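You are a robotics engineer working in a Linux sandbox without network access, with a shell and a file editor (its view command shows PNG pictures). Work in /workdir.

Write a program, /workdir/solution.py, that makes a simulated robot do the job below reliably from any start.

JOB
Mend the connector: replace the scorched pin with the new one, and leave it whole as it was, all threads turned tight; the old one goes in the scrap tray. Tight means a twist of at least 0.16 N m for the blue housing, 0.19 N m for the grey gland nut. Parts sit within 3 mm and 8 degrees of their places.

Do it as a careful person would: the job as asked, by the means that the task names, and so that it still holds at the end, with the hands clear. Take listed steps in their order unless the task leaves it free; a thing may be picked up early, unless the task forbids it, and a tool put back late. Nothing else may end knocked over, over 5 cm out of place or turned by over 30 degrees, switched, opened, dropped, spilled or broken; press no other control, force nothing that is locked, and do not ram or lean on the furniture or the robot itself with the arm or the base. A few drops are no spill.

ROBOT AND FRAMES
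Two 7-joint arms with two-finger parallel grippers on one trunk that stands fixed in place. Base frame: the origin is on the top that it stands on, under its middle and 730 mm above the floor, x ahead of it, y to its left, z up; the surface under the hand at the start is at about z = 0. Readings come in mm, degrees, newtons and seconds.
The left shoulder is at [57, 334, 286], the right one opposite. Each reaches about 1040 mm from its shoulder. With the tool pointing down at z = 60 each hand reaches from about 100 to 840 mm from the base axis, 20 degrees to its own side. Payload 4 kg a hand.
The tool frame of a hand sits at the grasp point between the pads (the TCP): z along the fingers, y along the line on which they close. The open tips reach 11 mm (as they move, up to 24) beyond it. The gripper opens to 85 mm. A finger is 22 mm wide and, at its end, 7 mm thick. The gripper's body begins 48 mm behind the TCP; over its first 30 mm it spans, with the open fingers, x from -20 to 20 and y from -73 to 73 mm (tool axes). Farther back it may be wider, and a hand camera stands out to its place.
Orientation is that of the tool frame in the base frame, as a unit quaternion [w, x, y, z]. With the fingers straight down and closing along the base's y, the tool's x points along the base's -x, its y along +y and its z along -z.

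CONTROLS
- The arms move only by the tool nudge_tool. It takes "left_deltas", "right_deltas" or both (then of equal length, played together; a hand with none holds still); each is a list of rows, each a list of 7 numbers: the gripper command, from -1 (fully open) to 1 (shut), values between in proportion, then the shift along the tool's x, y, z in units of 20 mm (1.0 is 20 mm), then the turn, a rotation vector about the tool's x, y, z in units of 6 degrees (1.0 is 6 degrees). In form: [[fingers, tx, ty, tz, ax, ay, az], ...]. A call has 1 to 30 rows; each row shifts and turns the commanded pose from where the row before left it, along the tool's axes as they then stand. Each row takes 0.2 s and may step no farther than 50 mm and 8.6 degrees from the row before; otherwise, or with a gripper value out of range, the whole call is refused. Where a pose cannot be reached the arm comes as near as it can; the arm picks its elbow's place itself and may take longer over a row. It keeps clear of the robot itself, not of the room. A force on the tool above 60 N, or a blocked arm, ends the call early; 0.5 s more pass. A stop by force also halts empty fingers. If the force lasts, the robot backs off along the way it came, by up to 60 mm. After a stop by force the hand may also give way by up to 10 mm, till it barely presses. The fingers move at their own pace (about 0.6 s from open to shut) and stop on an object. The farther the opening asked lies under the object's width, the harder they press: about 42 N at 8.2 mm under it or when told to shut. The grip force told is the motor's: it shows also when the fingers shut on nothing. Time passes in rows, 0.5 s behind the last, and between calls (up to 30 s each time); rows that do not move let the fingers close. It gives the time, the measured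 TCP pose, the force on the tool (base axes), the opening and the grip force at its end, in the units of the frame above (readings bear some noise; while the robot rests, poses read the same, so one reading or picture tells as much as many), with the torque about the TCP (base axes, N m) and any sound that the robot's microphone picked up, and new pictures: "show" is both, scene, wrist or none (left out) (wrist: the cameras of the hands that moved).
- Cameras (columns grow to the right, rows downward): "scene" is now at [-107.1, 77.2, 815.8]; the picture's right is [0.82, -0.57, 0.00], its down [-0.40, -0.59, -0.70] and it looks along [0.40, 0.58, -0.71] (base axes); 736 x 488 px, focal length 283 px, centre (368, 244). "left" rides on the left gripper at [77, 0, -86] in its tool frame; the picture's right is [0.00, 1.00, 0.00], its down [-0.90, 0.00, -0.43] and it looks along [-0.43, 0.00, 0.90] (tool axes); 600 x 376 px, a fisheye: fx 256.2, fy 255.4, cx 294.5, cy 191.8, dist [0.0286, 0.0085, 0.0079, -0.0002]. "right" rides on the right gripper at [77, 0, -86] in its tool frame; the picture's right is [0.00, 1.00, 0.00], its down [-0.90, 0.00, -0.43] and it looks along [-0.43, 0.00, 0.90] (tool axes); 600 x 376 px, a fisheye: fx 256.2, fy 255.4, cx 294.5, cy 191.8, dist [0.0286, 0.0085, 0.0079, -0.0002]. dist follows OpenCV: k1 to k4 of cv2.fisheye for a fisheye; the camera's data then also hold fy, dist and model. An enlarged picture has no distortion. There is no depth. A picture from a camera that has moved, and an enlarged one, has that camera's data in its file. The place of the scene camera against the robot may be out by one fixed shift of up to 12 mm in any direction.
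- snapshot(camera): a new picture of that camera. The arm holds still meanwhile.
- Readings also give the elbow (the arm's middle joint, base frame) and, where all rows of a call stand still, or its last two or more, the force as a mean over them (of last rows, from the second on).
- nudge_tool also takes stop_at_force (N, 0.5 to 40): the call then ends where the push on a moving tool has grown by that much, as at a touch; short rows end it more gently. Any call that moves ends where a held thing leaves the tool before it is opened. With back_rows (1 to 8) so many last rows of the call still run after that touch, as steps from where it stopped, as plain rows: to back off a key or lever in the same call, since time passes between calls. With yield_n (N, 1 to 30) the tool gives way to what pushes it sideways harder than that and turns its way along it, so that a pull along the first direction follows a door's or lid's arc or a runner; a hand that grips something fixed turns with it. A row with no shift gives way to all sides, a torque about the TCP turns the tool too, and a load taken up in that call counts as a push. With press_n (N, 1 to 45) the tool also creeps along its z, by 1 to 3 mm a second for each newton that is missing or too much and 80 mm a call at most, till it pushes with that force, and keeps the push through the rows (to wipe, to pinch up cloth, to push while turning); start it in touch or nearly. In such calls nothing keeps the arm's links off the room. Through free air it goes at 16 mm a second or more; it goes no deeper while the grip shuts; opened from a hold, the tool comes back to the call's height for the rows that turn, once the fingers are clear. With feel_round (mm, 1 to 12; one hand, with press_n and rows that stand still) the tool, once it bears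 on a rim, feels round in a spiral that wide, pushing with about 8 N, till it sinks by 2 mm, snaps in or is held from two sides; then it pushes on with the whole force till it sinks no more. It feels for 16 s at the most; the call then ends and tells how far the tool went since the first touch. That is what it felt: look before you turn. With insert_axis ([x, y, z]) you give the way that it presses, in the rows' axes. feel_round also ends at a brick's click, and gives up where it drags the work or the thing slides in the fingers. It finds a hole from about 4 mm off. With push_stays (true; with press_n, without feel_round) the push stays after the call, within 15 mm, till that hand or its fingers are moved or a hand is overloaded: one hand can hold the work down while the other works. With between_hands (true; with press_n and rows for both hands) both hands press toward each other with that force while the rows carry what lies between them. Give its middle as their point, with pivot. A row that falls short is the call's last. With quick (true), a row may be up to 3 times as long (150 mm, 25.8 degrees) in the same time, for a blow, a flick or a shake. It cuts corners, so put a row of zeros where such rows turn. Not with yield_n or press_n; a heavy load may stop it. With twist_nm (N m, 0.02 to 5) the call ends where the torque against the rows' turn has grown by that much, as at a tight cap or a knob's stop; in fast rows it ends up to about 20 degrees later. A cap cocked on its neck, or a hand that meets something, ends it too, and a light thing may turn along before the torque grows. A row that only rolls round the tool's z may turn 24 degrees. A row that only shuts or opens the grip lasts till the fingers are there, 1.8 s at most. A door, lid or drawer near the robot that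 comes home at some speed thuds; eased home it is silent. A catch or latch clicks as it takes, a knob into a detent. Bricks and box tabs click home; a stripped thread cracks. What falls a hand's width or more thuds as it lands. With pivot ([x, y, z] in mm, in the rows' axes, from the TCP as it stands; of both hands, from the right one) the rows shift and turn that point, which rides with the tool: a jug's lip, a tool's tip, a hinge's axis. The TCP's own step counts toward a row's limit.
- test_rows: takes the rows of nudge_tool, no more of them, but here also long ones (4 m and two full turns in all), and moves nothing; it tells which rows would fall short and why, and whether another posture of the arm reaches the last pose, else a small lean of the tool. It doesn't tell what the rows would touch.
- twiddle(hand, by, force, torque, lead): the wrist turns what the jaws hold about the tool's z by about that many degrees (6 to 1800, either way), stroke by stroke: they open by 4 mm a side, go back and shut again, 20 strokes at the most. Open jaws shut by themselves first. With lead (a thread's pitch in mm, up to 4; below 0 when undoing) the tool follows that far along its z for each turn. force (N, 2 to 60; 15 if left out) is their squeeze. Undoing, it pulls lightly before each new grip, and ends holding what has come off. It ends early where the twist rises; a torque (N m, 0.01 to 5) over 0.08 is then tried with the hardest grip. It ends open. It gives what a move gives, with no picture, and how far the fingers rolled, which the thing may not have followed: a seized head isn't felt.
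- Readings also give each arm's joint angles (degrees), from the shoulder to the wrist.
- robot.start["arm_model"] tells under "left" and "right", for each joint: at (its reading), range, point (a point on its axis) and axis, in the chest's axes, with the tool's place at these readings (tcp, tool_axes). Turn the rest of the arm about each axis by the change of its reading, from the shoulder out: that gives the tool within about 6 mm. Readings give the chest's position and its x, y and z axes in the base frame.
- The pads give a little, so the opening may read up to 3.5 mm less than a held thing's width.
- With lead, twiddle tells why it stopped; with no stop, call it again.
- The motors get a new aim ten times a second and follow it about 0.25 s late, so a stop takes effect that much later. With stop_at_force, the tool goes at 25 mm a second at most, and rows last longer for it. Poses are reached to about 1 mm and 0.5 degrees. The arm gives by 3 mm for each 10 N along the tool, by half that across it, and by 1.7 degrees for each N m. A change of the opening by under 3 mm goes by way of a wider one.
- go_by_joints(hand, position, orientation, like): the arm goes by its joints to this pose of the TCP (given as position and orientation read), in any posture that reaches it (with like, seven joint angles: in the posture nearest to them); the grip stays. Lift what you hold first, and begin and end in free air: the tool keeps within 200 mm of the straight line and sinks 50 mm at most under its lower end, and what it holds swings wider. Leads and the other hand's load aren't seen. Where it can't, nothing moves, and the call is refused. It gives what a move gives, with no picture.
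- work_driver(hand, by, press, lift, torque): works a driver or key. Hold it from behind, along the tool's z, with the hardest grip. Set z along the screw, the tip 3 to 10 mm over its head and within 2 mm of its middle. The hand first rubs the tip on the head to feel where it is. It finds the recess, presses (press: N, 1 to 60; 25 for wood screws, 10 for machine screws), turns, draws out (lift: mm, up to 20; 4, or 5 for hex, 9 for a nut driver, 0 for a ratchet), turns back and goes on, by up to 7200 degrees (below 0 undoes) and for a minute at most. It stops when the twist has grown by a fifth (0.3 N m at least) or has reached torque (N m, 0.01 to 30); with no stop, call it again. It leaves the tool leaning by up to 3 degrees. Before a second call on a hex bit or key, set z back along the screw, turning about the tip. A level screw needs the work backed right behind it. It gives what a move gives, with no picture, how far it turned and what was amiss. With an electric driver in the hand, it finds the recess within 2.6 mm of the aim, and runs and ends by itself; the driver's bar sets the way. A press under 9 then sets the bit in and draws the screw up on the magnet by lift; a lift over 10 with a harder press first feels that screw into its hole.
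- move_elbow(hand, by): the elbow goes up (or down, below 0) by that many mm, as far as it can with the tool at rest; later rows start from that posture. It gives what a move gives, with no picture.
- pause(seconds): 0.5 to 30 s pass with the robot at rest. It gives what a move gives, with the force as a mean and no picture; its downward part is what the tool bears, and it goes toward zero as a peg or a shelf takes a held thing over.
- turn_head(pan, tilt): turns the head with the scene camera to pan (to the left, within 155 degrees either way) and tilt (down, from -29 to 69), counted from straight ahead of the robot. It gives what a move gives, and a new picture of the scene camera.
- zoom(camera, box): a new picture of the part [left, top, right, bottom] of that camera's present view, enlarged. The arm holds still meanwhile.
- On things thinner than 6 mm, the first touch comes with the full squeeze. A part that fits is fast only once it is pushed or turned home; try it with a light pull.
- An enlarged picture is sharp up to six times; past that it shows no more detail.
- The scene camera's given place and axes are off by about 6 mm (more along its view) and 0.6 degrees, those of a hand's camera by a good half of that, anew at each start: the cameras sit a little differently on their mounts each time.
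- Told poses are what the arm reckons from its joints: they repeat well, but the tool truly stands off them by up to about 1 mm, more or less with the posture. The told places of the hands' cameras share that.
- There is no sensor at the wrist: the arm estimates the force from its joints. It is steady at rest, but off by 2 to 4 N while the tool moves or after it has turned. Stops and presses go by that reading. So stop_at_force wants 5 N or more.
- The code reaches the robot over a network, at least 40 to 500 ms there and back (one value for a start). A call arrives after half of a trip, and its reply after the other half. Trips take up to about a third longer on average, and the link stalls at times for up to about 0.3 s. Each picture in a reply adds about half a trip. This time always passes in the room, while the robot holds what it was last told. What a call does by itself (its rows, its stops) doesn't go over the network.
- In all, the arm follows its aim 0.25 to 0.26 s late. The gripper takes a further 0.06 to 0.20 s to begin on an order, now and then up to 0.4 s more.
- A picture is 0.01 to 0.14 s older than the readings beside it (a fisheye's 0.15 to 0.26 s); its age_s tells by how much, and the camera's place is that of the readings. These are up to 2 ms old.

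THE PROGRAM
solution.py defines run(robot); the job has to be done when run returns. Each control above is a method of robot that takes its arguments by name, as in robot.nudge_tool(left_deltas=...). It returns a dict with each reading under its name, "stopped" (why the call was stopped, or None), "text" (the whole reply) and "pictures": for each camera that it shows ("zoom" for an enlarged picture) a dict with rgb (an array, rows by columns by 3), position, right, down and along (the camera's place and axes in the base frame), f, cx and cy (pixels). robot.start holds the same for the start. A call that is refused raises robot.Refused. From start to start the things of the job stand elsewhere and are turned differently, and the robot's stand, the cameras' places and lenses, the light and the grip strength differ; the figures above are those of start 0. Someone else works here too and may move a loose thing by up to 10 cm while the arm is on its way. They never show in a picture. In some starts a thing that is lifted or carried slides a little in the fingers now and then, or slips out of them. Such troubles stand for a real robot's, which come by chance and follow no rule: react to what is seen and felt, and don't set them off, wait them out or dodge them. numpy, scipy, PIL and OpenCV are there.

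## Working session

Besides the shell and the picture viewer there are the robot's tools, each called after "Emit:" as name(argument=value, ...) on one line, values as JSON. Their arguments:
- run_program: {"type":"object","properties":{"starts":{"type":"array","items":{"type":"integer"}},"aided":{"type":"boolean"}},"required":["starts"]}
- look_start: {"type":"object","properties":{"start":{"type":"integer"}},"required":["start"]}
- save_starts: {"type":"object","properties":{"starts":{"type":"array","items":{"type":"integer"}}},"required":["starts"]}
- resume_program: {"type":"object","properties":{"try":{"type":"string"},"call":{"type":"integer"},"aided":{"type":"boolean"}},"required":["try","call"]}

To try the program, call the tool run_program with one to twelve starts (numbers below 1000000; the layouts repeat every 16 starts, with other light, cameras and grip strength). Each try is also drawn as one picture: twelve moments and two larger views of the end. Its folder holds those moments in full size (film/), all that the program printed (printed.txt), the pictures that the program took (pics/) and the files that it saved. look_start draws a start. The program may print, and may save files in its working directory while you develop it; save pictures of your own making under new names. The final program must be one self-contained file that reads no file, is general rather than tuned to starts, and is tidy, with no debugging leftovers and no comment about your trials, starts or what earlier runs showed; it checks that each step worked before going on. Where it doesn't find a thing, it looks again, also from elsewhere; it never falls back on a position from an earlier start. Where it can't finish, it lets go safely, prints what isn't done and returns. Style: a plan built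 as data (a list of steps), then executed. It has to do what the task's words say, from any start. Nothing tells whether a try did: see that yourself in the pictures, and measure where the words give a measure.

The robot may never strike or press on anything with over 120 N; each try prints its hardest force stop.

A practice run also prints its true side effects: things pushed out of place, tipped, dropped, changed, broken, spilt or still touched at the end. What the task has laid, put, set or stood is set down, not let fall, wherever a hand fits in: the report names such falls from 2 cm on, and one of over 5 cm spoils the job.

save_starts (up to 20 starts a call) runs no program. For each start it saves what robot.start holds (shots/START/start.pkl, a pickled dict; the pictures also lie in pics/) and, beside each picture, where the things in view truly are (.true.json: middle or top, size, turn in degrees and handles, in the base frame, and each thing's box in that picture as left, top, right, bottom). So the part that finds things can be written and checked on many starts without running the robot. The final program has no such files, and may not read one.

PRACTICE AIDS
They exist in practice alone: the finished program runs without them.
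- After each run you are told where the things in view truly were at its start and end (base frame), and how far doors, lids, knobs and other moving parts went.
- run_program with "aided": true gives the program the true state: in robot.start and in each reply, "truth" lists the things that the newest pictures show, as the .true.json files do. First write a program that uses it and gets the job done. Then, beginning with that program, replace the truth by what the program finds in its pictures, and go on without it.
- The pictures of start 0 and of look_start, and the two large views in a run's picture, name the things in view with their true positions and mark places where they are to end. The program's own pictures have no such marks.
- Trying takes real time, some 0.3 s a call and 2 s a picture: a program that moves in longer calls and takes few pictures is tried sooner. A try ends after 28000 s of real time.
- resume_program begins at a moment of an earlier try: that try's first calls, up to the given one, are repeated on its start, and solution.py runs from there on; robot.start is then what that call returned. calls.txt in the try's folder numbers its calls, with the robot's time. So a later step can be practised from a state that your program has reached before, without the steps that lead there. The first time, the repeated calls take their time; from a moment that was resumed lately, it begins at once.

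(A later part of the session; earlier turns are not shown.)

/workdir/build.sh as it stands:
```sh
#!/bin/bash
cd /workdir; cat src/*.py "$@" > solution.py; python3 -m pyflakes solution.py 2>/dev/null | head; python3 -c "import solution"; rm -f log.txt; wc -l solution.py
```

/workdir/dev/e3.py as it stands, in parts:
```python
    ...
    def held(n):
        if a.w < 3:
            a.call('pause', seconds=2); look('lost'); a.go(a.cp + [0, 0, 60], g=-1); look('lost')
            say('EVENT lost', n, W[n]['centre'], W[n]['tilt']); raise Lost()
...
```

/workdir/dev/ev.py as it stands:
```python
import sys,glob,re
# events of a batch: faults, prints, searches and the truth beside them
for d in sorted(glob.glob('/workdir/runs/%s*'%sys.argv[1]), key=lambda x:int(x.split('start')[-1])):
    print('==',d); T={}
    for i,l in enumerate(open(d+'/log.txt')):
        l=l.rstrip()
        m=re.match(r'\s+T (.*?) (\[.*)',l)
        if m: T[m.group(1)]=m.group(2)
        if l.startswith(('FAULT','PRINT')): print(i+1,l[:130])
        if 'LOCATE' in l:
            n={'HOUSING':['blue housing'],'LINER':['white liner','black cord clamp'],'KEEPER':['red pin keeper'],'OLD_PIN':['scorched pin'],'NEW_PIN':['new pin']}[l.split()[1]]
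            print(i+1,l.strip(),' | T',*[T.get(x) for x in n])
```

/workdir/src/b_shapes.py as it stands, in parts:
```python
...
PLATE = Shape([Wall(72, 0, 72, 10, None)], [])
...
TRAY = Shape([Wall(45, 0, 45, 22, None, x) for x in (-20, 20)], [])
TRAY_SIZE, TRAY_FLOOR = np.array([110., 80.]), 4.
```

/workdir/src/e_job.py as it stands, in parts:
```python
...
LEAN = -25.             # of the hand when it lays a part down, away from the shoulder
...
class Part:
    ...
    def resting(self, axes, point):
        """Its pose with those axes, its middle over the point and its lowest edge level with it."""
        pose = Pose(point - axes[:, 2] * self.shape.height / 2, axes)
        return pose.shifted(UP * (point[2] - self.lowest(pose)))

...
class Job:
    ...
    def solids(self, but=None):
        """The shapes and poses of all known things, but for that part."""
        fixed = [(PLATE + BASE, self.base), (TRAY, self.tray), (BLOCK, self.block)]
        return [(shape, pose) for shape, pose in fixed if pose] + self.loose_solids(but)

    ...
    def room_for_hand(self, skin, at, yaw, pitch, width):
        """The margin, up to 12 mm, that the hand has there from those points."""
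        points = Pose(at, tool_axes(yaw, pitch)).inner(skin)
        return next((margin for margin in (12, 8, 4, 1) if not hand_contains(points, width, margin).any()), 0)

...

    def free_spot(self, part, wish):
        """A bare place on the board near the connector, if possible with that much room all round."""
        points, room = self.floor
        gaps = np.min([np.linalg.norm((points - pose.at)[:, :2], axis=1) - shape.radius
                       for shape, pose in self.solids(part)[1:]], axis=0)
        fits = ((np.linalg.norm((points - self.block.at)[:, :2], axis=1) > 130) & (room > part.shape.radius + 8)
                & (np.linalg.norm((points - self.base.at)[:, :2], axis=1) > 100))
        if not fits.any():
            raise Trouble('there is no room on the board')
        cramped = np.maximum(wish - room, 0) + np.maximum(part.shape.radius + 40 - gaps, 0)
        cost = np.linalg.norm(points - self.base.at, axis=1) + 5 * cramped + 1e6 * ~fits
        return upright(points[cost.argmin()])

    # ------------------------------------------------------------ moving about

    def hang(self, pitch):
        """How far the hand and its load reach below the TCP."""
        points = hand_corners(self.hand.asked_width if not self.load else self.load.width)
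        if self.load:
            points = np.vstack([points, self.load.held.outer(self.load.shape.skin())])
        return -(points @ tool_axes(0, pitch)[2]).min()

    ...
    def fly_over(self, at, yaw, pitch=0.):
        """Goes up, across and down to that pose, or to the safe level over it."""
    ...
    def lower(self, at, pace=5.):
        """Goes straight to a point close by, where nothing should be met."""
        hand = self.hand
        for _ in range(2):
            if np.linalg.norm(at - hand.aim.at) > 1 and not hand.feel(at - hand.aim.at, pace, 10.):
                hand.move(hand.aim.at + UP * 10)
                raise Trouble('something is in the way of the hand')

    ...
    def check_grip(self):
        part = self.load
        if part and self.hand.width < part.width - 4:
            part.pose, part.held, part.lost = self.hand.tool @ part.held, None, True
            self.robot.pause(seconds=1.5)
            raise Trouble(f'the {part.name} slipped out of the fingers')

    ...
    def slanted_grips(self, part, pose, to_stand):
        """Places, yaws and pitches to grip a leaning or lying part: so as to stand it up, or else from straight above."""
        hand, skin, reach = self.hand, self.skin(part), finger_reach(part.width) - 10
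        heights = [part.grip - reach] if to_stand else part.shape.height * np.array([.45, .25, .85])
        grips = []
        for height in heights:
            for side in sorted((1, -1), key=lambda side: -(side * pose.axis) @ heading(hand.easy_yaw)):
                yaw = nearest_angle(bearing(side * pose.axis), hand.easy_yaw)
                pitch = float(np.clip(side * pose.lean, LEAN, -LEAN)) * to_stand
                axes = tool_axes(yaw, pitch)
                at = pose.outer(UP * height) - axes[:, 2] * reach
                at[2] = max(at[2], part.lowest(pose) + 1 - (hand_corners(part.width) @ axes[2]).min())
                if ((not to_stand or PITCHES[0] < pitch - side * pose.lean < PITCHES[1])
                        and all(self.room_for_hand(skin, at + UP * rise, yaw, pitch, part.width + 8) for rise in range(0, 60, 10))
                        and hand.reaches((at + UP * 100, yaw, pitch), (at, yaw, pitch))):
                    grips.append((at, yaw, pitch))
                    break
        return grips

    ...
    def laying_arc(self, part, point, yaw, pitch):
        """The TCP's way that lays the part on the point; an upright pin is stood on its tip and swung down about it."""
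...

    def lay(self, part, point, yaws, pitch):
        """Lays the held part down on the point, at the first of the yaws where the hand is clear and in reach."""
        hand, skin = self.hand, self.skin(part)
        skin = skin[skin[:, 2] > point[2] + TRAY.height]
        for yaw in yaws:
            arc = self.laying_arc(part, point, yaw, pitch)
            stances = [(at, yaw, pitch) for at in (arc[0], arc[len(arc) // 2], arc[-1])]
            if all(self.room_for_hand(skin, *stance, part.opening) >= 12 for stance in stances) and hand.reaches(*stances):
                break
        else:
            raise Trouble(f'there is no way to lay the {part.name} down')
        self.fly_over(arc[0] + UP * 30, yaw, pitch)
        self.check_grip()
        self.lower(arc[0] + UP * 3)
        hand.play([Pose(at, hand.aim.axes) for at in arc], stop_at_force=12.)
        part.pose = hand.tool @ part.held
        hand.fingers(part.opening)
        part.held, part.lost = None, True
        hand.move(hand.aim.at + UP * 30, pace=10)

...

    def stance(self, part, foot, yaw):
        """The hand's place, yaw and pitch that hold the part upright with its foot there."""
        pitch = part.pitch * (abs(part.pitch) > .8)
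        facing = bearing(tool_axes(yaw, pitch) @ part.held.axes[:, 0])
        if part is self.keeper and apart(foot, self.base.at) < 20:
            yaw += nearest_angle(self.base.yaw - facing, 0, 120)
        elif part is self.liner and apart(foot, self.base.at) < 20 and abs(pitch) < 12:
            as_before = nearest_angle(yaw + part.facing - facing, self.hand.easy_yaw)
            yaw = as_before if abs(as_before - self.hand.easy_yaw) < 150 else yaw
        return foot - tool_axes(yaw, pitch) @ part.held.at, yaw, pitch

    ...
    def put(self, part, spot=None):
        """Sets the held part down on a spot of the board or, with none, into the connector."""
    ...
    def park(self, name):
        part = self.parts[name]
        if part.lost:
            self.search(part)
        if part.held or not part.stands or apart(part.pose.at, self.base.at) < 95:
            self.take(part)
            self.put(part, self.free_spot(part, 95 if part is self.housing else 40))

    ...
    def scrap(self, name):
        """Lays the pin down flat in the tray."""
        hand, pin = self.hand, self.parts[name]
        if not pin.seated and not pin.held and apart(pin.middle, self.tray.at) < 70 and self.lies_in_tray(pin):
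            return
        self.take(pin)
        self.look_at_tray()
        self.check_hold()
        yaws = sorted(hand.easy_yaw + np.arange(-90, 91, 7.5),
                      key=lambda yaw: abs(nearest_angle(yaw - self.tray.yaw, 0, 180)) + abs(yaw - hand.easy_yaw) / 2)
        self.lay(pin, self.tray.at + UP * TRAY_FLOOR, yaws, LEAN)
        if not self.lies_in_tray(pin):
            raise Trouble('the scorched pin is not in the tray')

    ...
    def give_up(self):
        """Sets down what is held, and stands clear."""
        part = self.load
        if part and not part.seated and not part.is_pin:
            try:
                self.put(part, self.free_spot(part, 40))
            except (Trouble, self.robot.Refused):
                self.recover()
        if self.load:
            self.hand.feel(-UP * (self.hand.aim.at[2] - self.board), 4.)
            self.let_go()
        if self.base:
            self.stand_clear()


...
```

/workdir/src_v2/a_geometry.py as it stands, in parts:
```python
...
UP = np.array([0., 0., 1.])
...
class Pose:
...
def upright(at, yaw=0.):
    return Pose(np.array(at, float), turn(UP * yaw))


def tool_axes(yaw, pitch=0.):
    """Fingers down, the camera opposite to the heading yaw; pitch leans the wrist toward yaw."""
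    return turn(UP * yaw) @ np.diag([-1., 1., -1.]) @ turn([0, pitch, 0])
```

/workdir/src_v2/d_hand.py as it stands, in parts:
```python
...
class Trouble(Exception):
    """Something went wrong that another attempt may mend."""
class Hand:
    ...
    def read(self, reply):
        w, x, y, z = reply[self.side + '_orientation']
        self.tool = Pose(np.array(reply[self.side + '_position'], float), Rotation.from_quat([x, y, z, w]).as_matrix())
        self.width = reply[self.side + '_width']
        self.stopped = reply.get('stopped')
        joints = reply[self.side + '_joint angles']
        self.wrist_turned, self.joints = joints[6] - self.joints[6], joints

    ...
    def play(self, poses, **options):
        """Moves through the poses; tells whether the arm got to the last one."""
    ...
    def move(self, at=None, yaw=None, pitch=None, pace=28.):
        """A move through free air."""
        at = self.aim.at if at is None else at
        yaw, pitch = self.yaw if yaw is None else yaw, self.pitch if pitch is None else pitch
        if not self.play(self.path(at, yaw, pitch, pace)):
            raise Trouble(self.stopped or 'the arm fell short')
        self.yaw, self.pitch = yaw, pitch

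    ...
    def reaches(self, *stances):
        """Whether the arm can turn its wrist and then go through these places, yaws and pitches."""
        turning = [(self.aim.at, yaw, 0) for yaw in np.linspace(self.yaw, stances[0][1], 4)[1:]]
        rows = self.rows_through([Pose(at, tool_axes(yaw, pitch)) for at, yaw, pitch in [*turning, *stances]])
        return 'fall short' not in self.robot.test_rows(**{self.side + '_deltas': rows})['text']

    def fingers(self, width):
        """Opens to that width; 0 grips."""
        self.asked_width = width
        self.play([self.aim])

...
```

View /workdir/runs/030_start5/film.png

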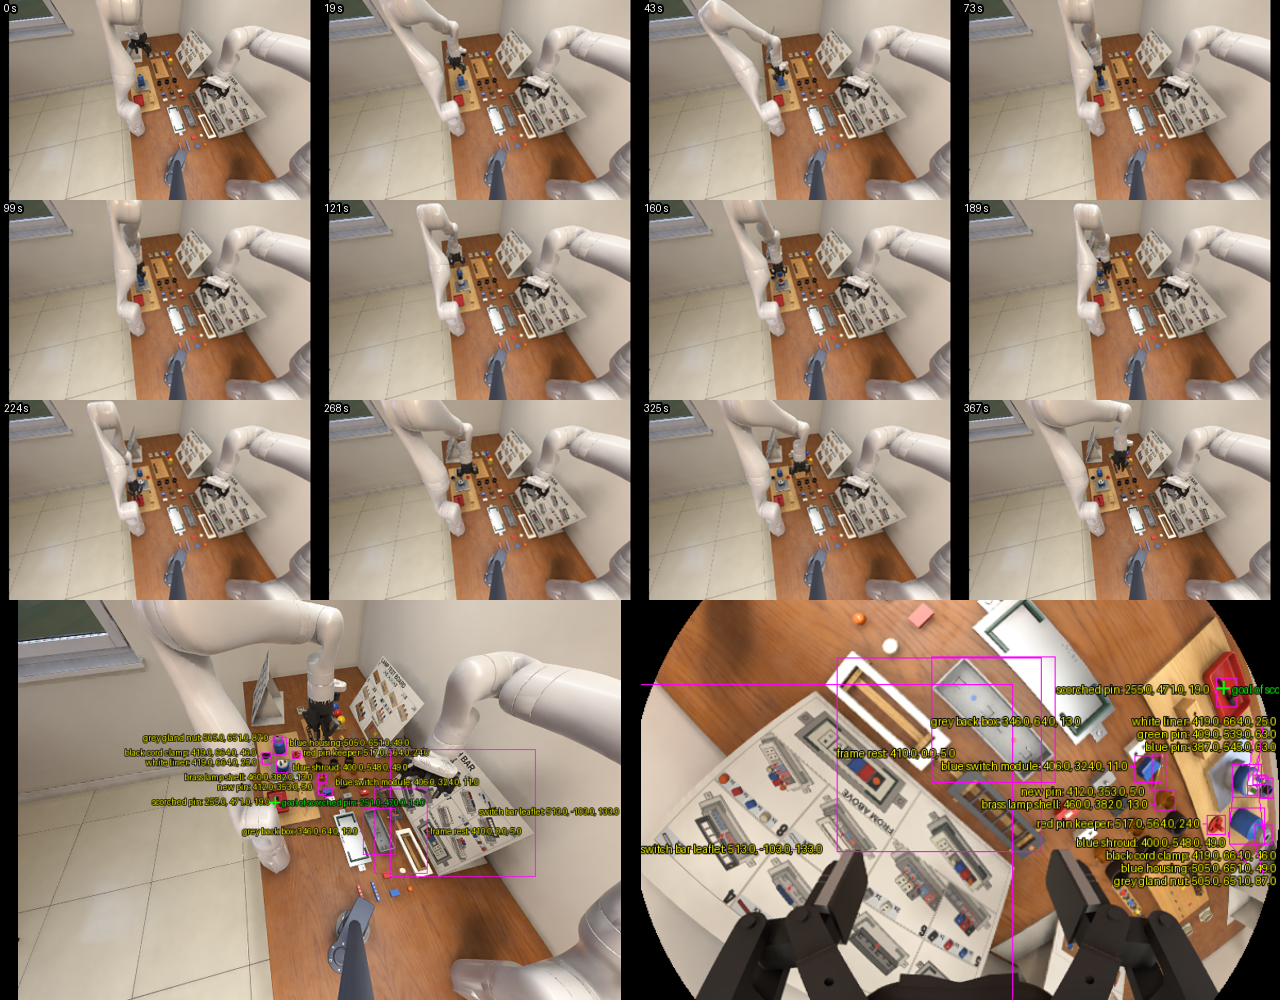

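```bash
cd /workdir && cp -r src src_v3 && python3 - <<'E'
import re
p='src/e_job.py'; s=open(p).read()

# free spots: a ranked series
old=s[s.index("    def free_spot(self, part, wish):"):s.index("    # ------------------------------------------------------------ moving about")]
new='''    def free_spots(self, part, wish):
        """Bare places on the board near the connector, the best first, if possible with that much room all round."""
        points, room = self.floor
        gaps = np.min([np.linalg.norm((points - pose.at)[:, :2], axis=1) - shape.radius
                       for shape, pose in self.solids(part)[1:]], axis=0)
        fits = ((np.linalg.norm((points - self.block.at)[:, :2], axis=1) > 130) & (room > part.shape.radius + 8)
                & (np.linalg.norm((points - self.base.at)[:, :2], axis=1) > 100))
        cramped = np.maximum(wish - room, 0) + np.maximum(part.shape.radius + 40 - gaps, 0)
        cost = np.linalg.norm(points - self.base.at, axis=1) + 5 * cramped
        while fits.any():
            point = points[fits][cost[fits].argmin()]
            yield point
            fits &= np.linalg.norm(points - point, axis=1) > 40
        raise Trouble(f'there is no room on the board for the {part.name}')

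'''
s=s.replace(old,new)
s=s.replace("self.put(part, self.free_spot(part, 95 if part is self.housing else 40))","self.put(part, upright(next(self.free_spots(part, 95 if part is self.housing else 40))))")
s=s.replace("self.put(part, self.free_spot(part, 40))","self.put(part, upright(next(self.free_spots(part, 40))))")

old=s[s.index("    def lay(self, part, point, yaws, pitch):"):s.index("    def stance(self, part, foot, yaw):")]
new='''    def can_lay(self, part, point, yaw, pitch, margin):
        """Whether the hand is in reach, and that clear of all that is higher than the tray, as it lays the part there."""
        skin, arc = self.skin(part), self.laying_arc(part, point, yaw, pitch)
        skin = skin[skin[:, 2] > point[2] + TRAY.height]
        stances = [(at, yaw, pitch) for at in (arc[0], arc[len(arc) // 2], arc[-1])]
        return (all(self.room_for_hand(skin, *stance, part.opening) >= margin for stance in stances)
                and self.hand.reaches(*stances))

    def lay(self, part, point, yaw, pitch):
        """Lays the held part down on the point."""
        hand, arc = self.hand, self.laying_arc(part, point, yaw, pitch)
        self.fly_over(arc[0] + UP * 30, yaw, pitch)
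        self.check_grip()
        self.lower(arc[0] + UP * 3)
        hand.play([Pose(at, hand.aim.axes) for at in arc], stop_at_force=12.)
        part.pose = hand.tool @ part.held
        hand.fingers(part.opening)
        part.held, part.lost = None, True
        hand.move(hand.aim.at + UP * 30, pace=10)

    def lay_aside(self, part):
        """Lays a part that is held crosswise on the open board, pointing so that it can be stood up from there."""
        pitch = float(np.clip(part.pitch - np.sign(part.pitch) * part.lying, LEAN, -LEAN))
        for point in self.free_spots(part, 60):
            for yaw in self.hand.easy_yaw + np.array([0, 45, -45, 90, -90, 135, -135, 170, -170]):
                lying = part.resting(tool_axes(yaw, pitch) @ part.held.axes, point)
                if self.can_lay(part, point, yaw, pitch, 4) and self.slanted_grips(part, lying, True):
                    return self.lay(part, point, yaw, pitch)

'''
s=s.replace(old,new)

old='''        self.lay(pin, self.tray.at + UP * TRAY_FLOOR, yaws, LEAN)
'''
new='''        floor = self.tray.at + UP * TRAY_FLOOR
        yaw = next((yaw for margin in (12, 4) for yaw in yaws if self.can_lay(pin, floor, yaw, LEAN, margin)), None)
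        if yaw is None:
            raise Trouble('there is no way to lay the pin in the tray')
        self.lay(pin, floor, yaw, LEAN)
'''
assert old in s; s=s.replace(old,new)

old='''        heights = [part.grip - reach] if to_stand else part.shape.height * np.array([.45, .25, .85])
'''
new='''        heights = [part.grip - reach] if to_stand else part.shape.height * np.array([.45, .25, .85])
        skin = skin if to_stand else skin[skin[:, 2] > self.board + PLATE.height]
'''
assert old in s; s=s.replace(old,new)
open(p,'w').write(s)
E
grep -n "free_spot\b" src/*.py; sed -i 's/^_SLIP = .*/_SLIP = dict(p=1., low=45, high=70, kick=9, only=[("new pin", False)])/' dev/faults.py; ./build.sh dev/wrap.py dev/faults.py
```

```text
1583 solution.py
```

Emit:
run_program(starts=[5,8,9,10], aided=true)

```text
start 5: the program ran to its end; ended at 554 s after 320 calls; force stops 0; side effects: none; picture: runs/031_start5/film.png
truly, at the start (base frame, mm): new pin middle [354.0, 424.0, 43.0], turned -135.0 degrees; black cord clamp middle [400.0, 548.0, 119.0], turned -135.0 degrees; blue shroud middle [399.0, 548.0, 49.0], turned -135.0 degrees; blue housing middle [400.0, 548.0, 105.0], turned -135.0 degrees; grey gland nut middle [400.0, 548.0, 143.0], turned -135.0 degrees; scrap top [251.0, 470.0, 14.0], turned -135.0 degrees; switch bar leaflet middle [513.0, -103.0, 133.0], turned -135.0 degrees; grey back box middle [346.0, 64.0, 13.0], turned -135.0 degrees; frame rest middle [410.0, 0.0, 5.0], turned -135.0 degrees; white face plate middle [332.0, -78.0, 15.0], turned -135.0 degrees; black grid middle [488.0, 78.0, 15.0], turned -135.0 degrees; steel holder middle [400.0, 548.0, 28.0], turned -135.0 degrees; cream dimmer knob middle [247.0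, -71.0, 8.0], turned -135.0 degrees; repair work board middle [400.0, 548.0, 20.0], turned -135.0 degrees; red rocker middle [209.0, -32.0, 6.0], turned -135.0 degrees; black skirt ring middle [509.0, 431.0, 14.0], turned -135.0 degrees
truly, at the end (base frame, mm): new pin middle [380.0, 302.0, 5.0], turned 37.0 degrees; blue pin middle [387.0, 545.0, 63.0], turned -135.0 degrees; green pin middle [409.0, 539.0, 63.0], turned -135.0 degrees; red pin keeper middle [415.0, 666.0, 24.0], turned -168.0 degrees; white liner middle [518.0, 570.0, 25.0], turned 157.0 degrees; black cord clamp middle [518.0, 570.0, 46.0], turned 161.0 degrees; blue shroud middle [400.0, 549.0, 49.0], turned -135.0 degrees; blue housing middle [502.0, 655.0, 49.0], turned 155.0 degrees; grey gland nut middle [502.0, 655.0, 87.0], turned 155.0 degrees; scorched pin middle [254.0, 473.0, 19.0], turned 150.0 degrees; scrap top [251.0, 470.0, 14.0], turned -135.0 degrees; switch bar leaflet middle [513.0, -103.0, 133.0], turned -135.0 degrees; white outlet module middle [370.0, 288.0, 11.0], turned -136.0 degrees; blue switch module middle [418.0, 331.0, 13.0], turned -135.0 degrees; frame rest middle [410.0, 0.0, 5.0], turned -135.0 degrees; grey back box middle [346.0, 64.0, 13.0], turned -135.0 degrees
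FAULT slip ('new pin', False) 66
put in the new pin: the new pin slipped out of the fingers
put in the new pin: something is in the way of the hand
put in the new pin: something is in the way of the hand
put in the new pin: something is in the way of the hand
put in the new pin: something is in the way of the hand
put in the new pin: the fingers did not close on the new pin
put in the new pin: something is in the way of the hand
put in the new pin: something is in the way of the hand
Not done: put in the new pin; put back the pin keeper; put back the liner with the cord clamp; put back the housing; screw the housing tight; screw the gland nut tight

start 8: the program ran to its end; ended at 492 s after 262 calls; force stops 0; side effects: none; picture: runs/031_start8/film.png
truly, at the start (base frame, mm): new pin middle [354.0, 424.0, 43.0], turned -135.0 degrees; black cord clamp middle [400.0, 548.0, 119.0], turned -135.0 degrees; blue shroud middle [399.0, 548.0, 49.0], turned -135.0 degrees; blue housing middle [400.0, 548.0, 105.0], turned -135.0 degrees; grey gland nut middle [400.0, 548.0, 143.0], turned -135.0 degrees; scrap top [251.0, 470.0, 14.0], turned -135.0 degrees; switch bar leaflet middle [513.0, -103.0, 133.0], turned -135.0 degrees; grey back box middle [346.0, 64.0, 13.0], turned -135.0 degrees; frame rest middle [410.0, 0.0, 5.0], turned -135.0 degrees; white face plate middle [332.0, -78.0, 15.0], turned -135.0 degrees; black grid middle [488.0, 78.0, 15.0], turned -135.0 degrees; cream dimmer knob middle [247.0, -71.0, 8.0], turned -135.0 degrees; steel holder middle [400.0, 548.0, 28.0], turned -135.0 degrees; red rocker middle [209.0, -32.0, 6.0], turned -135.0 degrees; repair work board middle [400.0, 548.0, 20.0], turned -135.0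 degrees; red switch module middle [481.0, 184.0, 13.0], turned -135.0 degrees
truly, at the end (base frame, mm): new pin middle [404.0, 559.0, 63.0], turned -153.0 degrees; blue pin middle [387.0, 544.0, 63.0], turned -138.0 degrees; green pin middle [409.0, 538.0, 63.0], turned -139.0 degrees; red pin keeper middle [400.0, 547.0, 92.0], turned -138.0 degrees; black cord clamp middle [399.0, 547.0, 119.0], turned -138.0 degrees; blue shroud middle [399.0, 548.0, 49.0], turned -138.0 degrees; blue housing middle [399.0, 548.0, 105.0], turned 153.0 degrees; grey gland nut middle [399.0, 548.0, 143.0], turned 153.0 degrees; scorched pin middle [250.0, 471.0, 19.0], turned 148.0 degrees; scrap top [251.0, 469.0, 14.0], turned -135.0 degrees; switch bar leaflet middle [513.0, -103.0, 133.0], turned -135.0 degrees; steel holder middle [399.0, 548.0, 28.0], turned -138.0 degrees; grey back box middle [346.0, 64.0, 13.0], turned -135.0 degrees; frame rest middle [410.0, 0.0, 5.0], turned -135.0 degrees; repair work board middle [399.0, 547.0, 20.0], turned -135.0 degrees; white face plate middle [332.0, -78.0, 15.0], turned -135.0 degrees
FAULT slip ('new pin', False) 56
put in the new pin: the new pin slipped out of the fingers
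The connector is mended and the scorched pin lies in the scrap tray.

start 9: the program ran to its end; ended at 677 s after 433 calls; force stops 0; side effects: none; picture: runs/031_start9/film.png
truly, at the start (base frame, mm): new pin middle [354.0, 424.0, 43.0], turned -135.0 degrees; black cord clamp middle [400.0, 548.0, 119.0], turned -135.0 degrees; blue shroud middle [399.0, 548.0, 49.0], turned -135.0 degrees; blue housing middle [400.0, 548.0, 105.0], turned -135.0 degrees; grey gland nut middle [400.0, 548.0, 143.0], turned -135.0 degrees; scrap top [259.0, 457.0, 14.0], turned 0.0 degrees; switch bar leaflet middle [513.0, -103.0, 133.0], turned -135.0 degrees; grey back box middle [346.0, 64.0, 13.0], turned -135.0 degrees; frame rest middle [410.0, 0.0, 5.0], turned -135.0 degrees; black grid middle [488.0, 78.0, 15.0], turned -135.0 degrees; white face plate middle [332.0, -78.0, 15.0], turned -135.0 degrees; cream dimmer knob middle [247.0, -71.0, 8.0], turned -135.0 degrees; red switch module middle [481.0, 184.0, 13.0], turned -135.0 degrees; steel holder middle [400.0, 548.0, 28.0], turned -135.0 degrees; red rocker middle [209.0, -32.0, 6.0], turned -135.0 degrees; black skirt ring middle [509.0, 431.0, 14.0], turned -135.0 degrees
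truly, at the end (base frame, mm): new pin middle [314.0, 565.0, 15.0], turned -44.0 degrees; blue pin middle [387.0, 544.0, 63.0], turned -135.0 degrees; green pin middle [408.0, 538.0, 63.0], turned -135.0 degrees; red pin keeper middle [405.0, 660.0, 24.0], turned -167.0 degrees; white liner middle [513.0, 574.0, 25.0], turned -120.0 degrees; black cord clamp middle [513.0, 574.0, 46.0], turned -120.0 degrees; blue shroud middle [399.0, 548.0, 49.0], turned -135.0 degrees; blue housing middle [494.0, 661.0, 49.0], turned 156.0 degrees; grey gland nut middle [494.0, 661.0, 87.0], turned 156.0 degrees; scorched pin middle [260.0, 457.0, 19.0], turned 100.0 degrees; scrap top [258.0, 456.0, 14.0], turned 0.0 degrees; scrap tray middle [258.0, 456.0, 21.0], turned 0.0 degrees; steel holder middle [399.0, 548.0, 28.0], turned -135.0 degrees; switch bar leaflet middle [513.0, -103.0, 133.0], turned -135.0 degrees; repair work board middle [399.0, 548.0, 20.0], turned -135.0 degrees; grey back box middle [346.0, 64.0, 13.0], turned -135.0 degrees
FAULT slip ('new pin', False) 70
put in the new pin: the new pin slipped out of the fingers
put in the new pin: the new pin had to be laid down for a better grip
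put in the new pin: the fingers did not close on the new pin
put in the new pin: the new pin had to be laid down for a better grip
put in the new pin: the new pin had to be laid down for a better grip
put in the new pin: the fingers did not close on the new pin
put in the new pin: the new pin had to be laid down for a better grip
put in the new pin: the fingers did not close on the new pin
Not done: put in the new pin; put back the pin keeper; put back the liner with the cord clamp; put back the housing; screw the housing tight; screw the gland nut tight

start 10: the program ran to its end; ended at 981 s after 672 calls; force stops 0; side effects: none; picture: runs/031_start10/film.png
truly, at the start (base frame, mm): new pin middle [354.0, 424.0, 43.0], turned -135.0 degrees; black cord clamp middle [400.0, 548.0, 119.0], turned -135.0 degrees; blue shroud middle [399.0, 548.0, 49.0], turned -135.0 degrees; blue housing middle [400.0, 548.0, 105.0], turned -135.0 degrees; grey gland nut middle [400.0, 548.0, 143.0], turned -135.0 degrees; scrap top [251.0, 470.0, 14.0], turned -135.0 degrees; switch bar leaflet middle [513.0, -103.0, 133.0], turned -135.0 degrees; grey back box middle [346.0, 64.0, 13.0], turned -135.0 degrees; frame rest middle [410.0, 0.0, 5.0], turned -135.0 degrees; white face plate middle [332.0, -78.0, 15.0], turned -135.0 degrees; black grid middle [488.0, 78.0, 15.0], turned -135.0 degrees; cream dimmer knob middle [247.0, -71.0, 8.0], turned -135.0 degrees; black skirt ring middle [509.0, 431.0, 14.0], turned -135.0 degrees; steel holder middle [400.0, 548.0, 28.0], turned -135.0 degrees; brass lamp shell middle [460.0, 382.0, 13.0], turned -135.0 degrees; red rocker middle [209.0, -32.0, 6.0], turned -135.0 degrees
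truly, at the end (base frame, mm): new pin middle [298.0, 571.0, 15.0], turned -19.0 degrees; blue pin middle [387.0, 544.0, 63.0], turned -135.0 degrees; green pin middle [408.0, 538.0, 63.0], turned -135.0 degrees; red pin keeper middle [402.0, 661.0, 24.0], turned -156.0 degrees; white liner middle [510.0, 581.0, 25.0], turned -120.0 degrees; black cord clamp middle [510.0, 581.0, 46.0], turned -120.0 degrees; blue shroud middle [399.0, 548.0, 49.0], turned -135.0 degrees; blue housing middle [489.0, 668.0, 49.0], turned 155.0 degrees; grey gland nut middle [489.0, 668.0, 87.0], turned 155.0 degrees; scorched pin middle [252.0, 472.0, 19.0], turned 149.0 degrees; scrap top [251.0, 470.0, 14.0], turned -135.0 degrees; steel holder middle [400.0, 548.0, 28.0], turned -135.0 degrees; scrap tray middle [251.0, 470.0, 21.0], turned -135.0 degrees; repair work board middle [399.0, 548.0, 20.0], turned -135.0 degrees; switch bar leaflet middle [513.0, -103.0, 133.0], turned -135.0 degrees; grey back box middle [346.0, 64.0, 13.0], turned -135.0 degrees
FAULT slip ('new pin', False) 46
put in the new pin: the new pin slipped out of the fingers
put in the new pin: the new pin is not to be seen
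put in the new pin: the new pin is not to be seen
put in the new pin: the new pin is not to be seen
put in the new pin: the new pin is not to be seen
put in the new pin: something is in the way of the hand
put in the new pin: the new pin had to be laid down for a better grip
put in the new pin: the new pin had to be laid down for a better grip
Not done: put in the new pin; put back the pin keeper; put back the liner with the cord clamp; put back the housing; screw the housing tight; screw the gland nut tight
```

```bash
cd /workdir && python3 dev/ev.py 031 | cut -c1-220; awk '/LOCATE/{c++} c>=2 && c<4' runs/031_start9/log.txt | grep -v "look<sight\|fit NEW_PIN x2\|SUSPECTS" | cut -c1-260 | head -90
```

```text
== /workdir/runs/031_start5
207 FAULT slip ('new pin', False) 66 [-1.0, 2.2, 0.0] 0
211 PRINT put in the new pin: the new pin slipped out of the fingers
262 LOCATE NEW_PIN q=0.76 mid=[379.8, 301.4, 4.6] lean=83 way=131  | T [379.0, 302.0, 5.0] 39.0 86 [-5.0, 15.0]
271 PRINT put in the new pin: something is in the way of the hand
297 LOCATE NEW_PIN q=0.94 mid=[380.1, 301.9, 7.9] lean=87 way=132  | T [379.0, 302.0, 5.0] 39.0 86 [-5.0, 15.0]
306 PRINT put in the new pin: something is in the way of the hand
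333 LOCATE NEW_PIN q=0.92 mid=[379.9, 301.5, 7.1] lean=85 way=132  | T [379.0, 302.0, 5.0] 39.0 86 [-5.0, 15.0]
342 PRINT put in the new pin: something is in the way of the hand
369 LOCATE NEW_PIN q=0.93 mid=[380.0, 301.7, 8.2] lean=87 way=132  | T [379.0, 302.0, 5.0] 39.0 86 [-5.0, 15.0]
378 PRINT put in the new pin: something is in the way of the hand
405 LOCATE NEW_PIN q=0.70 mid=[379.5, 300.9, 7.0] lean=86 way=130  | T [379.0, 302.0, 5.0] 39.0 86 [-5.0, 15.0]
420 PRINT put in the new pin: the fingers did not close on the new pin
454 LOCATE NEW_PIN q=0.63 mid=[379.8, 301.8, 8.6] lean=86 way=129  | T [379.0, 302.0, 5.0] 39.0 86 [-5.0, 15.0]
463 PRINT put in the new pin: something is in the way of the hand
488 LOCATE NEW_PIN q=0.95 mid=[380.5, 301.9, 7.3] lean=86 way=131  | T [379.0, 302.0, 5.0] 39.0 86 [-5.0, 15.0]
497 PRINT put in the new pin: something is in the way of the hand
500 PRINT Not done: put in the new pin; put back the pin keeper; put back the liner with the cord clamp; put back the housing; screw t
== /workdir/runs/031_start8
191 FAULT slip ('new pin', False) 56 [-1.3, -0.6, 0.0] 0
195 PRINT put in the new pin: the new pin slipped out of the fingers
206 LOCATE NEW_PIN q=0.92 mid=[353.1, 424.4, 44.2] lean=3 way=132  | T [353.0, 425.0, 43.0] -149.0 3 [12.0, 74.0]
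402 PRINT The connector is mended and the scorched pin lies in the scrap tray.
== /workdir/runs/031_start9
192 FAULT slip ('new pin', False) 70 [-7.6, 3.0, 0.0] 0
196 PRINT put in the new pin: the new pin slipped out of the fingers
234 LOCATE NEW_PIN q=0.91 mid=[330.9, 389.2, 47.7] lean=86 way=-133  | T [331.0, 390.0, 45.0] -169.0 86 [37.0, 53.0]
272 PRINT put in the new pin: the new pin had to be laid down for a better grip
311 LOCATE NEW_PIN q=0.92 mid=[306.9, 564.6, 17.6] lean=86 way=-89  | T [306.0, 565.0, 15.0] -176.0 86 [5.0, 25.0]
330 PRINT put in the new pin: the fingers did not close on the new pin
367 LOCATE NEW_PIN q=0.92 mid=[306.8, 564.5, 17.2] lean=86 way=-89  | T [306.0, 565.0, 15.0] -176.0 86 [5.0, 25.0]
405 PRINT put in the new pin: the new pin had to be laid down for a better grip
444 LOCATE NEW_PIN q=0.91 mid=[294.6, 564.3, 17.4] lean=86 way=-97  | T [294.0, 565.0, 15.0] -21.0 86 [6.0, 24.0]
480 PRINT put in the new pin: the new pin had to be laid down for a better grip
519 LOCATE NEW_PIN q=0.92 mid=[302.4, 564.9, 17.9] lean=86 way=-92  | T [301.0, 565.0, 15.0] -15.0 86 [6.0, 24.0]
536 PRINT put in the new pin: the fingers did not close on the new pin
575 LOCATE NEW_PIN q=0.92 mid=[296.8, 568.5, 17.1] lean=86 way=-75  | T [296.0, 569.0, 15.0] 11.0 85 [4.0, 25.0]
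610 PRINT put in the new pin: the new pin had to be laid down for a better grip
649 LOCATE NEW_PIN q=0.87 mid=[301.7, 563.0, 18.1] lean=86 way=-92  | T [301.0, 563.0, 15.0] -5.0 86 [4.0, 25.0]
666 PRINT put in the new pin: the fingers did not close on the new pin
669 PRINT Not done: put in the new pin; put back the pin keeper; put back the liner with the cord clamp; put back the housing; screw t
== /workdir/runs/031_start10
195 FAULT slip ('new pin', False) 46 [-5.1, 0.7, 0.0] 0
199 PRINT put in the new pin: the new pin slipped out of the fingers
341 LOCATE NEW_PIN q=0.18 mid=[442.1, 585.7, 108.3] lean=86 way=-113  | T [418.0, 375.0, 5.0] 143.0 86 [-5.0, 14.0]
397 LOCATE NEW_PIN q=0.30 mid=[412.1, 359.0, 27.5] lean=3 way=112  | T [418.0, 375.0, 5.0] 143.0 86 [-5.0, 14.0]
398 PRINT put in the new pin: the new pin is not to be seen
591 PRINT put in the new pin: the new pin is not to be seen
735 LOCATE NEW_PIN q=0.24 mid=[441.9, 592.6, 103.8] lean=82 way=-106  | T [418.0, 375.0, 5.0] 143.0 86 [-5.0, 14.0]
787 PRINT put in the new pin: the new pin is not to be seen
935 LOCATE NEW_PIN q=0.24 mid=[443.4, 592.9, 106.0] lean=88 way=-107  | T [418.0, 375.0, 5.0] 143.0 86 [-5.0, 14.0]
989 PRINT put in the new pin: the new pin is not to be seen
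1083 LOCATE NEW_PIN q=0.72 mid=[417.8, 375.6, 3.1] lean=89 way=-115  | T [418.0, 375.0, 5.0] 143.0 86 [-5.0, 14.0]
1092 PRINT put in the new pin: something is in the way of the hand
1141 LOCATE NEW_PIN q=0.86 mid=[418.1, 375.3, 3.1] lean=87 way=-114  | T [418.0, 375.0, 5.0] 143.0 86 [-5.0, 14.0]
1178 PRINT put in the new pin: the new pin had to be laid down for a better grip
1223 LOCATE NEW_PIN q=0.94 mid=[299.6, 570.0, 17.1] lean=104 way=130  | T [300.0, 569.0, 20.0] 86.0 105 [6.0, 35.0]
1263 PRINT put in the new pin: the new pin had to be laid down for a better grip
1266 PRINT Not done: put in the new pin; put back the pin keeper; put back the liner with the cord clamp; put back the housing; screw t
   LOCATE NEW_PIN q=0.92 mid=[306.9, 564.6, 17.6] lean=86 way=-89
#201 reaches<slanted_grips<grasp_fallen<take<inst test_rows every row is in reach
#202 reaches<slanted_grips<grasp_fallen<take<inst test_rows every row is in reach
#203 reaches<slanted_grips<grasp_fallen<take<inst test_rows every row is in reach
#204 reaches<slanted_grips<grasp_fallen<take<inst test_rows every row is in reach
#205 fingers<grasp_fallen<take<install t=348 p=[306.1, 564.6, 223.9] yaw=-57 pit=0.0 f=[1.0, -0.0, 0.0] w=16.4 j=[-19, 10, 28, -72] 
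#206 move<fly_over<grasp_fallen<take<install t=354 p=[307.9, 532.3, 135.9] yaw=-267 pit=-25.0 f=[-0.0, 1.0, 2.0] w=16.4 j=[-18, 15, -2, 59] 
#207 move<fly_over<grasp_fallen<take<install t=355 p=[307.4, 532.3, 135.1] yaw=-269 pit=-24.9 f=[1.0, 1.0, 2.0] w=16.4 j=[-18, 15, -2, 59] 
#208 feel<lower<grasp_fallen<take<install t=360 p=[307.0, 531.2, 47.1] yaw=-269 pit=-25.1 f=[-0.0, -1.0, 2.0] w=16.4 j=[-10, 32, 7, 14] 
#209 settle<grasp_fallen<take<install t=361 p=[308.4, 531.9, 47.0] yaw=-269 pit=-25.1 f=[-0.0, -2.0, 0.0] w=16.4 j=[-10, 32, 7, 14] 
#210 settle<grasp_fallen<take<install t=362 p=[306.9, 532.1, 46.8] yaw=-269 pit=-24.9 f=[-1.0, -1.0, 0.0] w=16.4 j=[-10, 32, 7, 13] 
#211 settle<grasp_fallen<take<install t=363 p=[307.7, 531.0, 47.1] yaw=-269 pit=-25.0 f=[-1.0, -0.0, 1.0] w=16.4 j=[-10, 32, 7, 14] 
#212 settle<grasp_fallen<take<install t=364 p=[308.0, 532.4, 47.0] yaw=-269 pit=-24.9 f=[-0.0, -1.0, -0.0] w=16.4 j=[-10, 32, 7, 14] 
#213 settle<grasp_fallen<take<install t=365 p=[307.4, 531.3, 47.2] yaw=-269 pit=-25.0 f=[-1.0, -0.0, -0.0] w=16.4 j=[-10, 32, 7, 14] 
#214 feel<grasp_fallen<take<install t=366 p=[308.3, 531.6, 46.2] yaw=-269 pit=-25.0 f=[0.0, -2.0, 1.0] w=16.4 j=[-10, 32, 7, 13] stopped in row 3 (left hand): the force on the tool changed by as much as was asked
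#215 move<grasp_fallen<take<install t=367 p=[307.9, 531.6, 46.1] yaw=-269 pit=-25.0 f=[1.0, -1.0, -0.0] w=16.4 j=[-10, 32, 7, 13] 
#216 fingers<close_on<grasp_fallen<take<install t=368 p=[308.4, 530.4, 46.1] yaw=-269 pit=-25.0 f=[1.0, 0.0, -0.0] w=0.0 j=[-10, 32, 7, 13] 
#217 fingers<close_on<grasp_fallen<take<install t=370 p=[307.8, 530.5, 46.1] yaw=-269 pit=-24.9 f=[-1.0, -2.0, 1.0] w=22.0 j=[-10, 32, 7, 14] 
#218 move<close_on<grasp_fallen<take<install t=371 p=[308.5, 530.7, 71.5] yaw=-269 pit=-25.0 f=[0.0, -1.0, -2.0] w=22.0 j=[-11, 27, 5, 30] 
PRINT put in the new pin: the fingers did not close on the new pin
#219 feel<recover t=374 p=[308.5, 530.5, 135.9] yaw=-269 pit=-24.9 f=[1.0, -0.0, -0.0] w=22.0 j=[-18, 15, -3, 59] 
#220 feel<rise<overview<search<install t=379 p=[308.1, 531.2, 226.4] yaw=-268 pit=-24.9 f=[-0.0, 2.0, 2.0] w=22.0 j=[-22, 2, -6, 82] 
#221 move<fly_over<overview<search<install t=384 p=[306.6, 565.3, 226.4] yaw=-137 pit=-0.0 f=[-1.0, 1.0, 2.0] w=22.0 j=[-30, 9, 15, 3] 
#222 fingers<overview<search<install t=385 p=[306.5, 565.4, 226.4] yaw=-137 pit=0.0 f=[-1.0, 2.0, 2.0] w=85.2 j=[-30, 9, 15, 4] 
#236 move<fly_over<overview<search<install t=407 p=[306.6, 564.5, 225.8] yaw=-57 pit=-0.2 f=[1.0, 0.0, 2.0] w=85.2 j=[-21, 10, 26, -72] 
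#237 look<search<install zoom 
   LOCATE NEW_PIN q=0.92 mid=[306.8, 564.5, 17.2] lean=86 way=-89
#238 reaches<slanted_grips<grasp_fallen<take<inst test_rows every row is in reach
#239 reaches<slanted_grips<grasp_fallen<take<inst test_rows every row is in reach
#240 reaches<slanted_grips<grasp_fallen<take<inst test_rows every row is in reach
#241 reaches<slanted_grips<grasp_fallen<take<inst test_rows every row is in reach
#242 fingers<grasp_fallen<take<install t=410 p=[306.6, 564.6, 225.8] yaw=-57 pit=-0.2 f=[1.0, -0.0, 2.0] w=17.2 j=[-21, 10, 26, -72] 
#243 move<fly_over<grasp_fallen<take<install t=413 p=[306.0, 567.4, 83.2] yaw=-89 pit=0.2 f=[1.0, 3.0, 3.0] w=17.2 j=[-32, 26, 14, -34] 
#244 feel<lower<grasp_fallen<take<install t=415 p=[306.0, 567.7, 44.1] yaw=-89 pit=0.2 f=[0.0, -2.0, -1.0] w=17.2 j=[-35, 31, 11, -31] 
#245 settle<grasp_fallen<take<install t=416 p=[306.4, 568.0, 44.3] yaw=-89 pit=0.2 f=[-0.0, -2.0, -0.0] w=17.2 j=[-35, 31, 11, -31] 
#246 feel<grasp_fallen<take<install t=418 p=[306.8, 568.6, 34.5] yaw=-89 pit=0.2 f=[1.0, 1.0, 1.0] w=17.2 j=[-36, 33, 10, -30] stopped in row 7 (left hand): the force on the tool changed by as much as was asked
#247 move<grasp_fallen<take<install t=419 p=[306.8, 568.4, 34.5] yaw=-89 pit=0.2 f=[0.0, 1.0, 0.0] w=17.2 j=[-36, 33, 11, -30] 
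#248 fingers<close_on<grasp_fallen<take<install t=420 p=[306.2, 569.3, 34.8] yaw=-89 pit=0.2 f=[0.0, 1.0, 0.0] w=6.0 j=[-36, 33, 11, -30] 
      T new pin [305.0, 564.0, 28.0] -176.0 86 [18.0, 38.0]
#249 feel<take<install t=422 p=[306.1, 568.6, 47.4] yaw=-89 pit=0.2 f=[0.0, -0.0, -1.0] w=6.0 j=[-35, 31, 12, -31] 
#250 look<check_hold<take<install zoom 
      fit NEW_PIN x31 q=0.90 at=[305.2, 595.2, 26.1] yaw=-89.6 lean=86.5 hand=[27.8, -0.4, 21.3]
#251 reaches<can_lay<lay_aside<take<install test_rows every row is in reach
#252 reaches<can_lay<lay_aside<take<install test_rows every row is in reach
#253 reaches<can_lay<lay_aside<take<install test_rows every row is in reach
#254 reaches<can_lay<lay_aside<take<install test_rows every row is in reach
#255 reaches<can_lay<lay_aside<take<install test_rows every row is in reach
#256 reaches<slanted_grips<lay_aside<take<install test_rows left hand would fall short: row 4, 5 (row 4: joint 6 at its end (1 is at the shoulder); short by 35.0 mm and 3.0 degrees; no clear posture reaches the last pose
#257 reaches<can_lay<lay_aside<take<install test_rows every row is in reach
#258 reaches<can_lay<lay_aside<take<install test_rows every row is in reach
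#259 reaches<slanted_grips<lay_aside<take<install test_rows left hand would fall short: row 4, 5 (row 4: joint 4 at its end (1 is at the shoulder); short by 26.0 mm and 7.0 degrees; no clear posture reaches the last pose
#260 reaches<can_lay<lay_aside<take<install test_rows every row is in reach
#261 reaches<slanted_grips<lay_aside<take<install test_rows every row is in reach
      T new pin [306.0, 565.0, 65.0] -176.0 86 [55.0, 75.0]
#262 move<fly_over<lay<lay_aside<take t=428 p=[306.2, 568.7, 84.6] yaw=-89 pit=0.2 f=[-0.0, -0.0, -1.0] w=6.0 j=[-32, 26, 15, -33] 
      T new pin [300.0, 565.0, 65.0] -179.0 86 [55.0, 75.0]
#263 move<fly_over<lay<lay_aside<take t=429 p=[301.2, 568.6, 84.6] yaw=-92 pit=-0.5 f=[1.0, -1.0, -1.0] w=6.0 j=[-34, 25, 14, -30] 
      T new pin [300.0, 564.0, 20.0] -179.0 86 [10.0, 30.0]
#264 feel<lower<lay<lay_aside<take t=431 p=[301.1, 568.5, 39.8] yaw=-92 pit=-0.5 f=[-1.0, 0.0, 2.0] w=6.0 j=[-37, 32, 10, -27] 
      T new pin [300.0, 564.0, 15.0] -179.0 86 [5.0, 25.0]
#265 lay<lay_aside<take<install t=433 p=[301.1, 568.4, 34.6] yaw=-92 pit=-0.4 f=[-1.0, -2.0, 5.0] w=6.0 j=[-37, 33, 10, -27] 
      T new pin [294.0, 565.0, 15.0] -21.0 86 [6.0, 24.0]
#266 fingers<lay<lay_aside<take<install t=434 p=[301.1, 568.4, 34.7] yaw=-92 pit=-0.5 f=[0.0, 0.0, -1.0] w=22.0 j=[-37, 33, 10, -27] 
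#267 move<lay<lay_aside<take<install t=436 p=[300.7, 568.4, 61.9] yaw=-92 pit=-0.4 f=[0.0, -1.0, -3.0] w=22.0 j=[-35, 29, 12, -28] 
PRINT put in the new pin: the new pin had to be laid down for a better grip
#268 feel<recover t=438 p=[301.3, 568.7, 84.5] yaw=-92 pit=-0.4 f=[-1.0, 0.0, -0.0] w=22.0 j=[-34, 25, 14, -29] 
#269 feel<rise<overview<search<install t=444 p=[301.4, 569.9, 224.0] yaw=-92 pit=-0.4 f=[-0.0, 1.0, 0.0] w=22.0 j=[-29, 10, 19, -38] 
#270 move<fly_over<overview<search<install t=447 p=[301.2, 566.7, 223.6] yaw=-137 pit=-0.1 f=[-1.0, 1.0, 3.0] w=22.0 j=[-33, 9, 13, 4] 
#271 fingers<overview<search<install t=448 p=[301.0, 566.7, 224.1] yaw=-137 pit=-0.3 f=[-2.0, 1.0, 3.0] w=84.8 j=[-33, 9, 13, 4] 
#286 move<fly_over<overview<search<install t=469 p=[295.4, 564.9, 224.1] yaw=-57 pit=-0.1 f=[2.0, -2.0, 2.0] w=84.8 j=[-24, 9, 24, -72] 
#287 look<search<install zoom 
```

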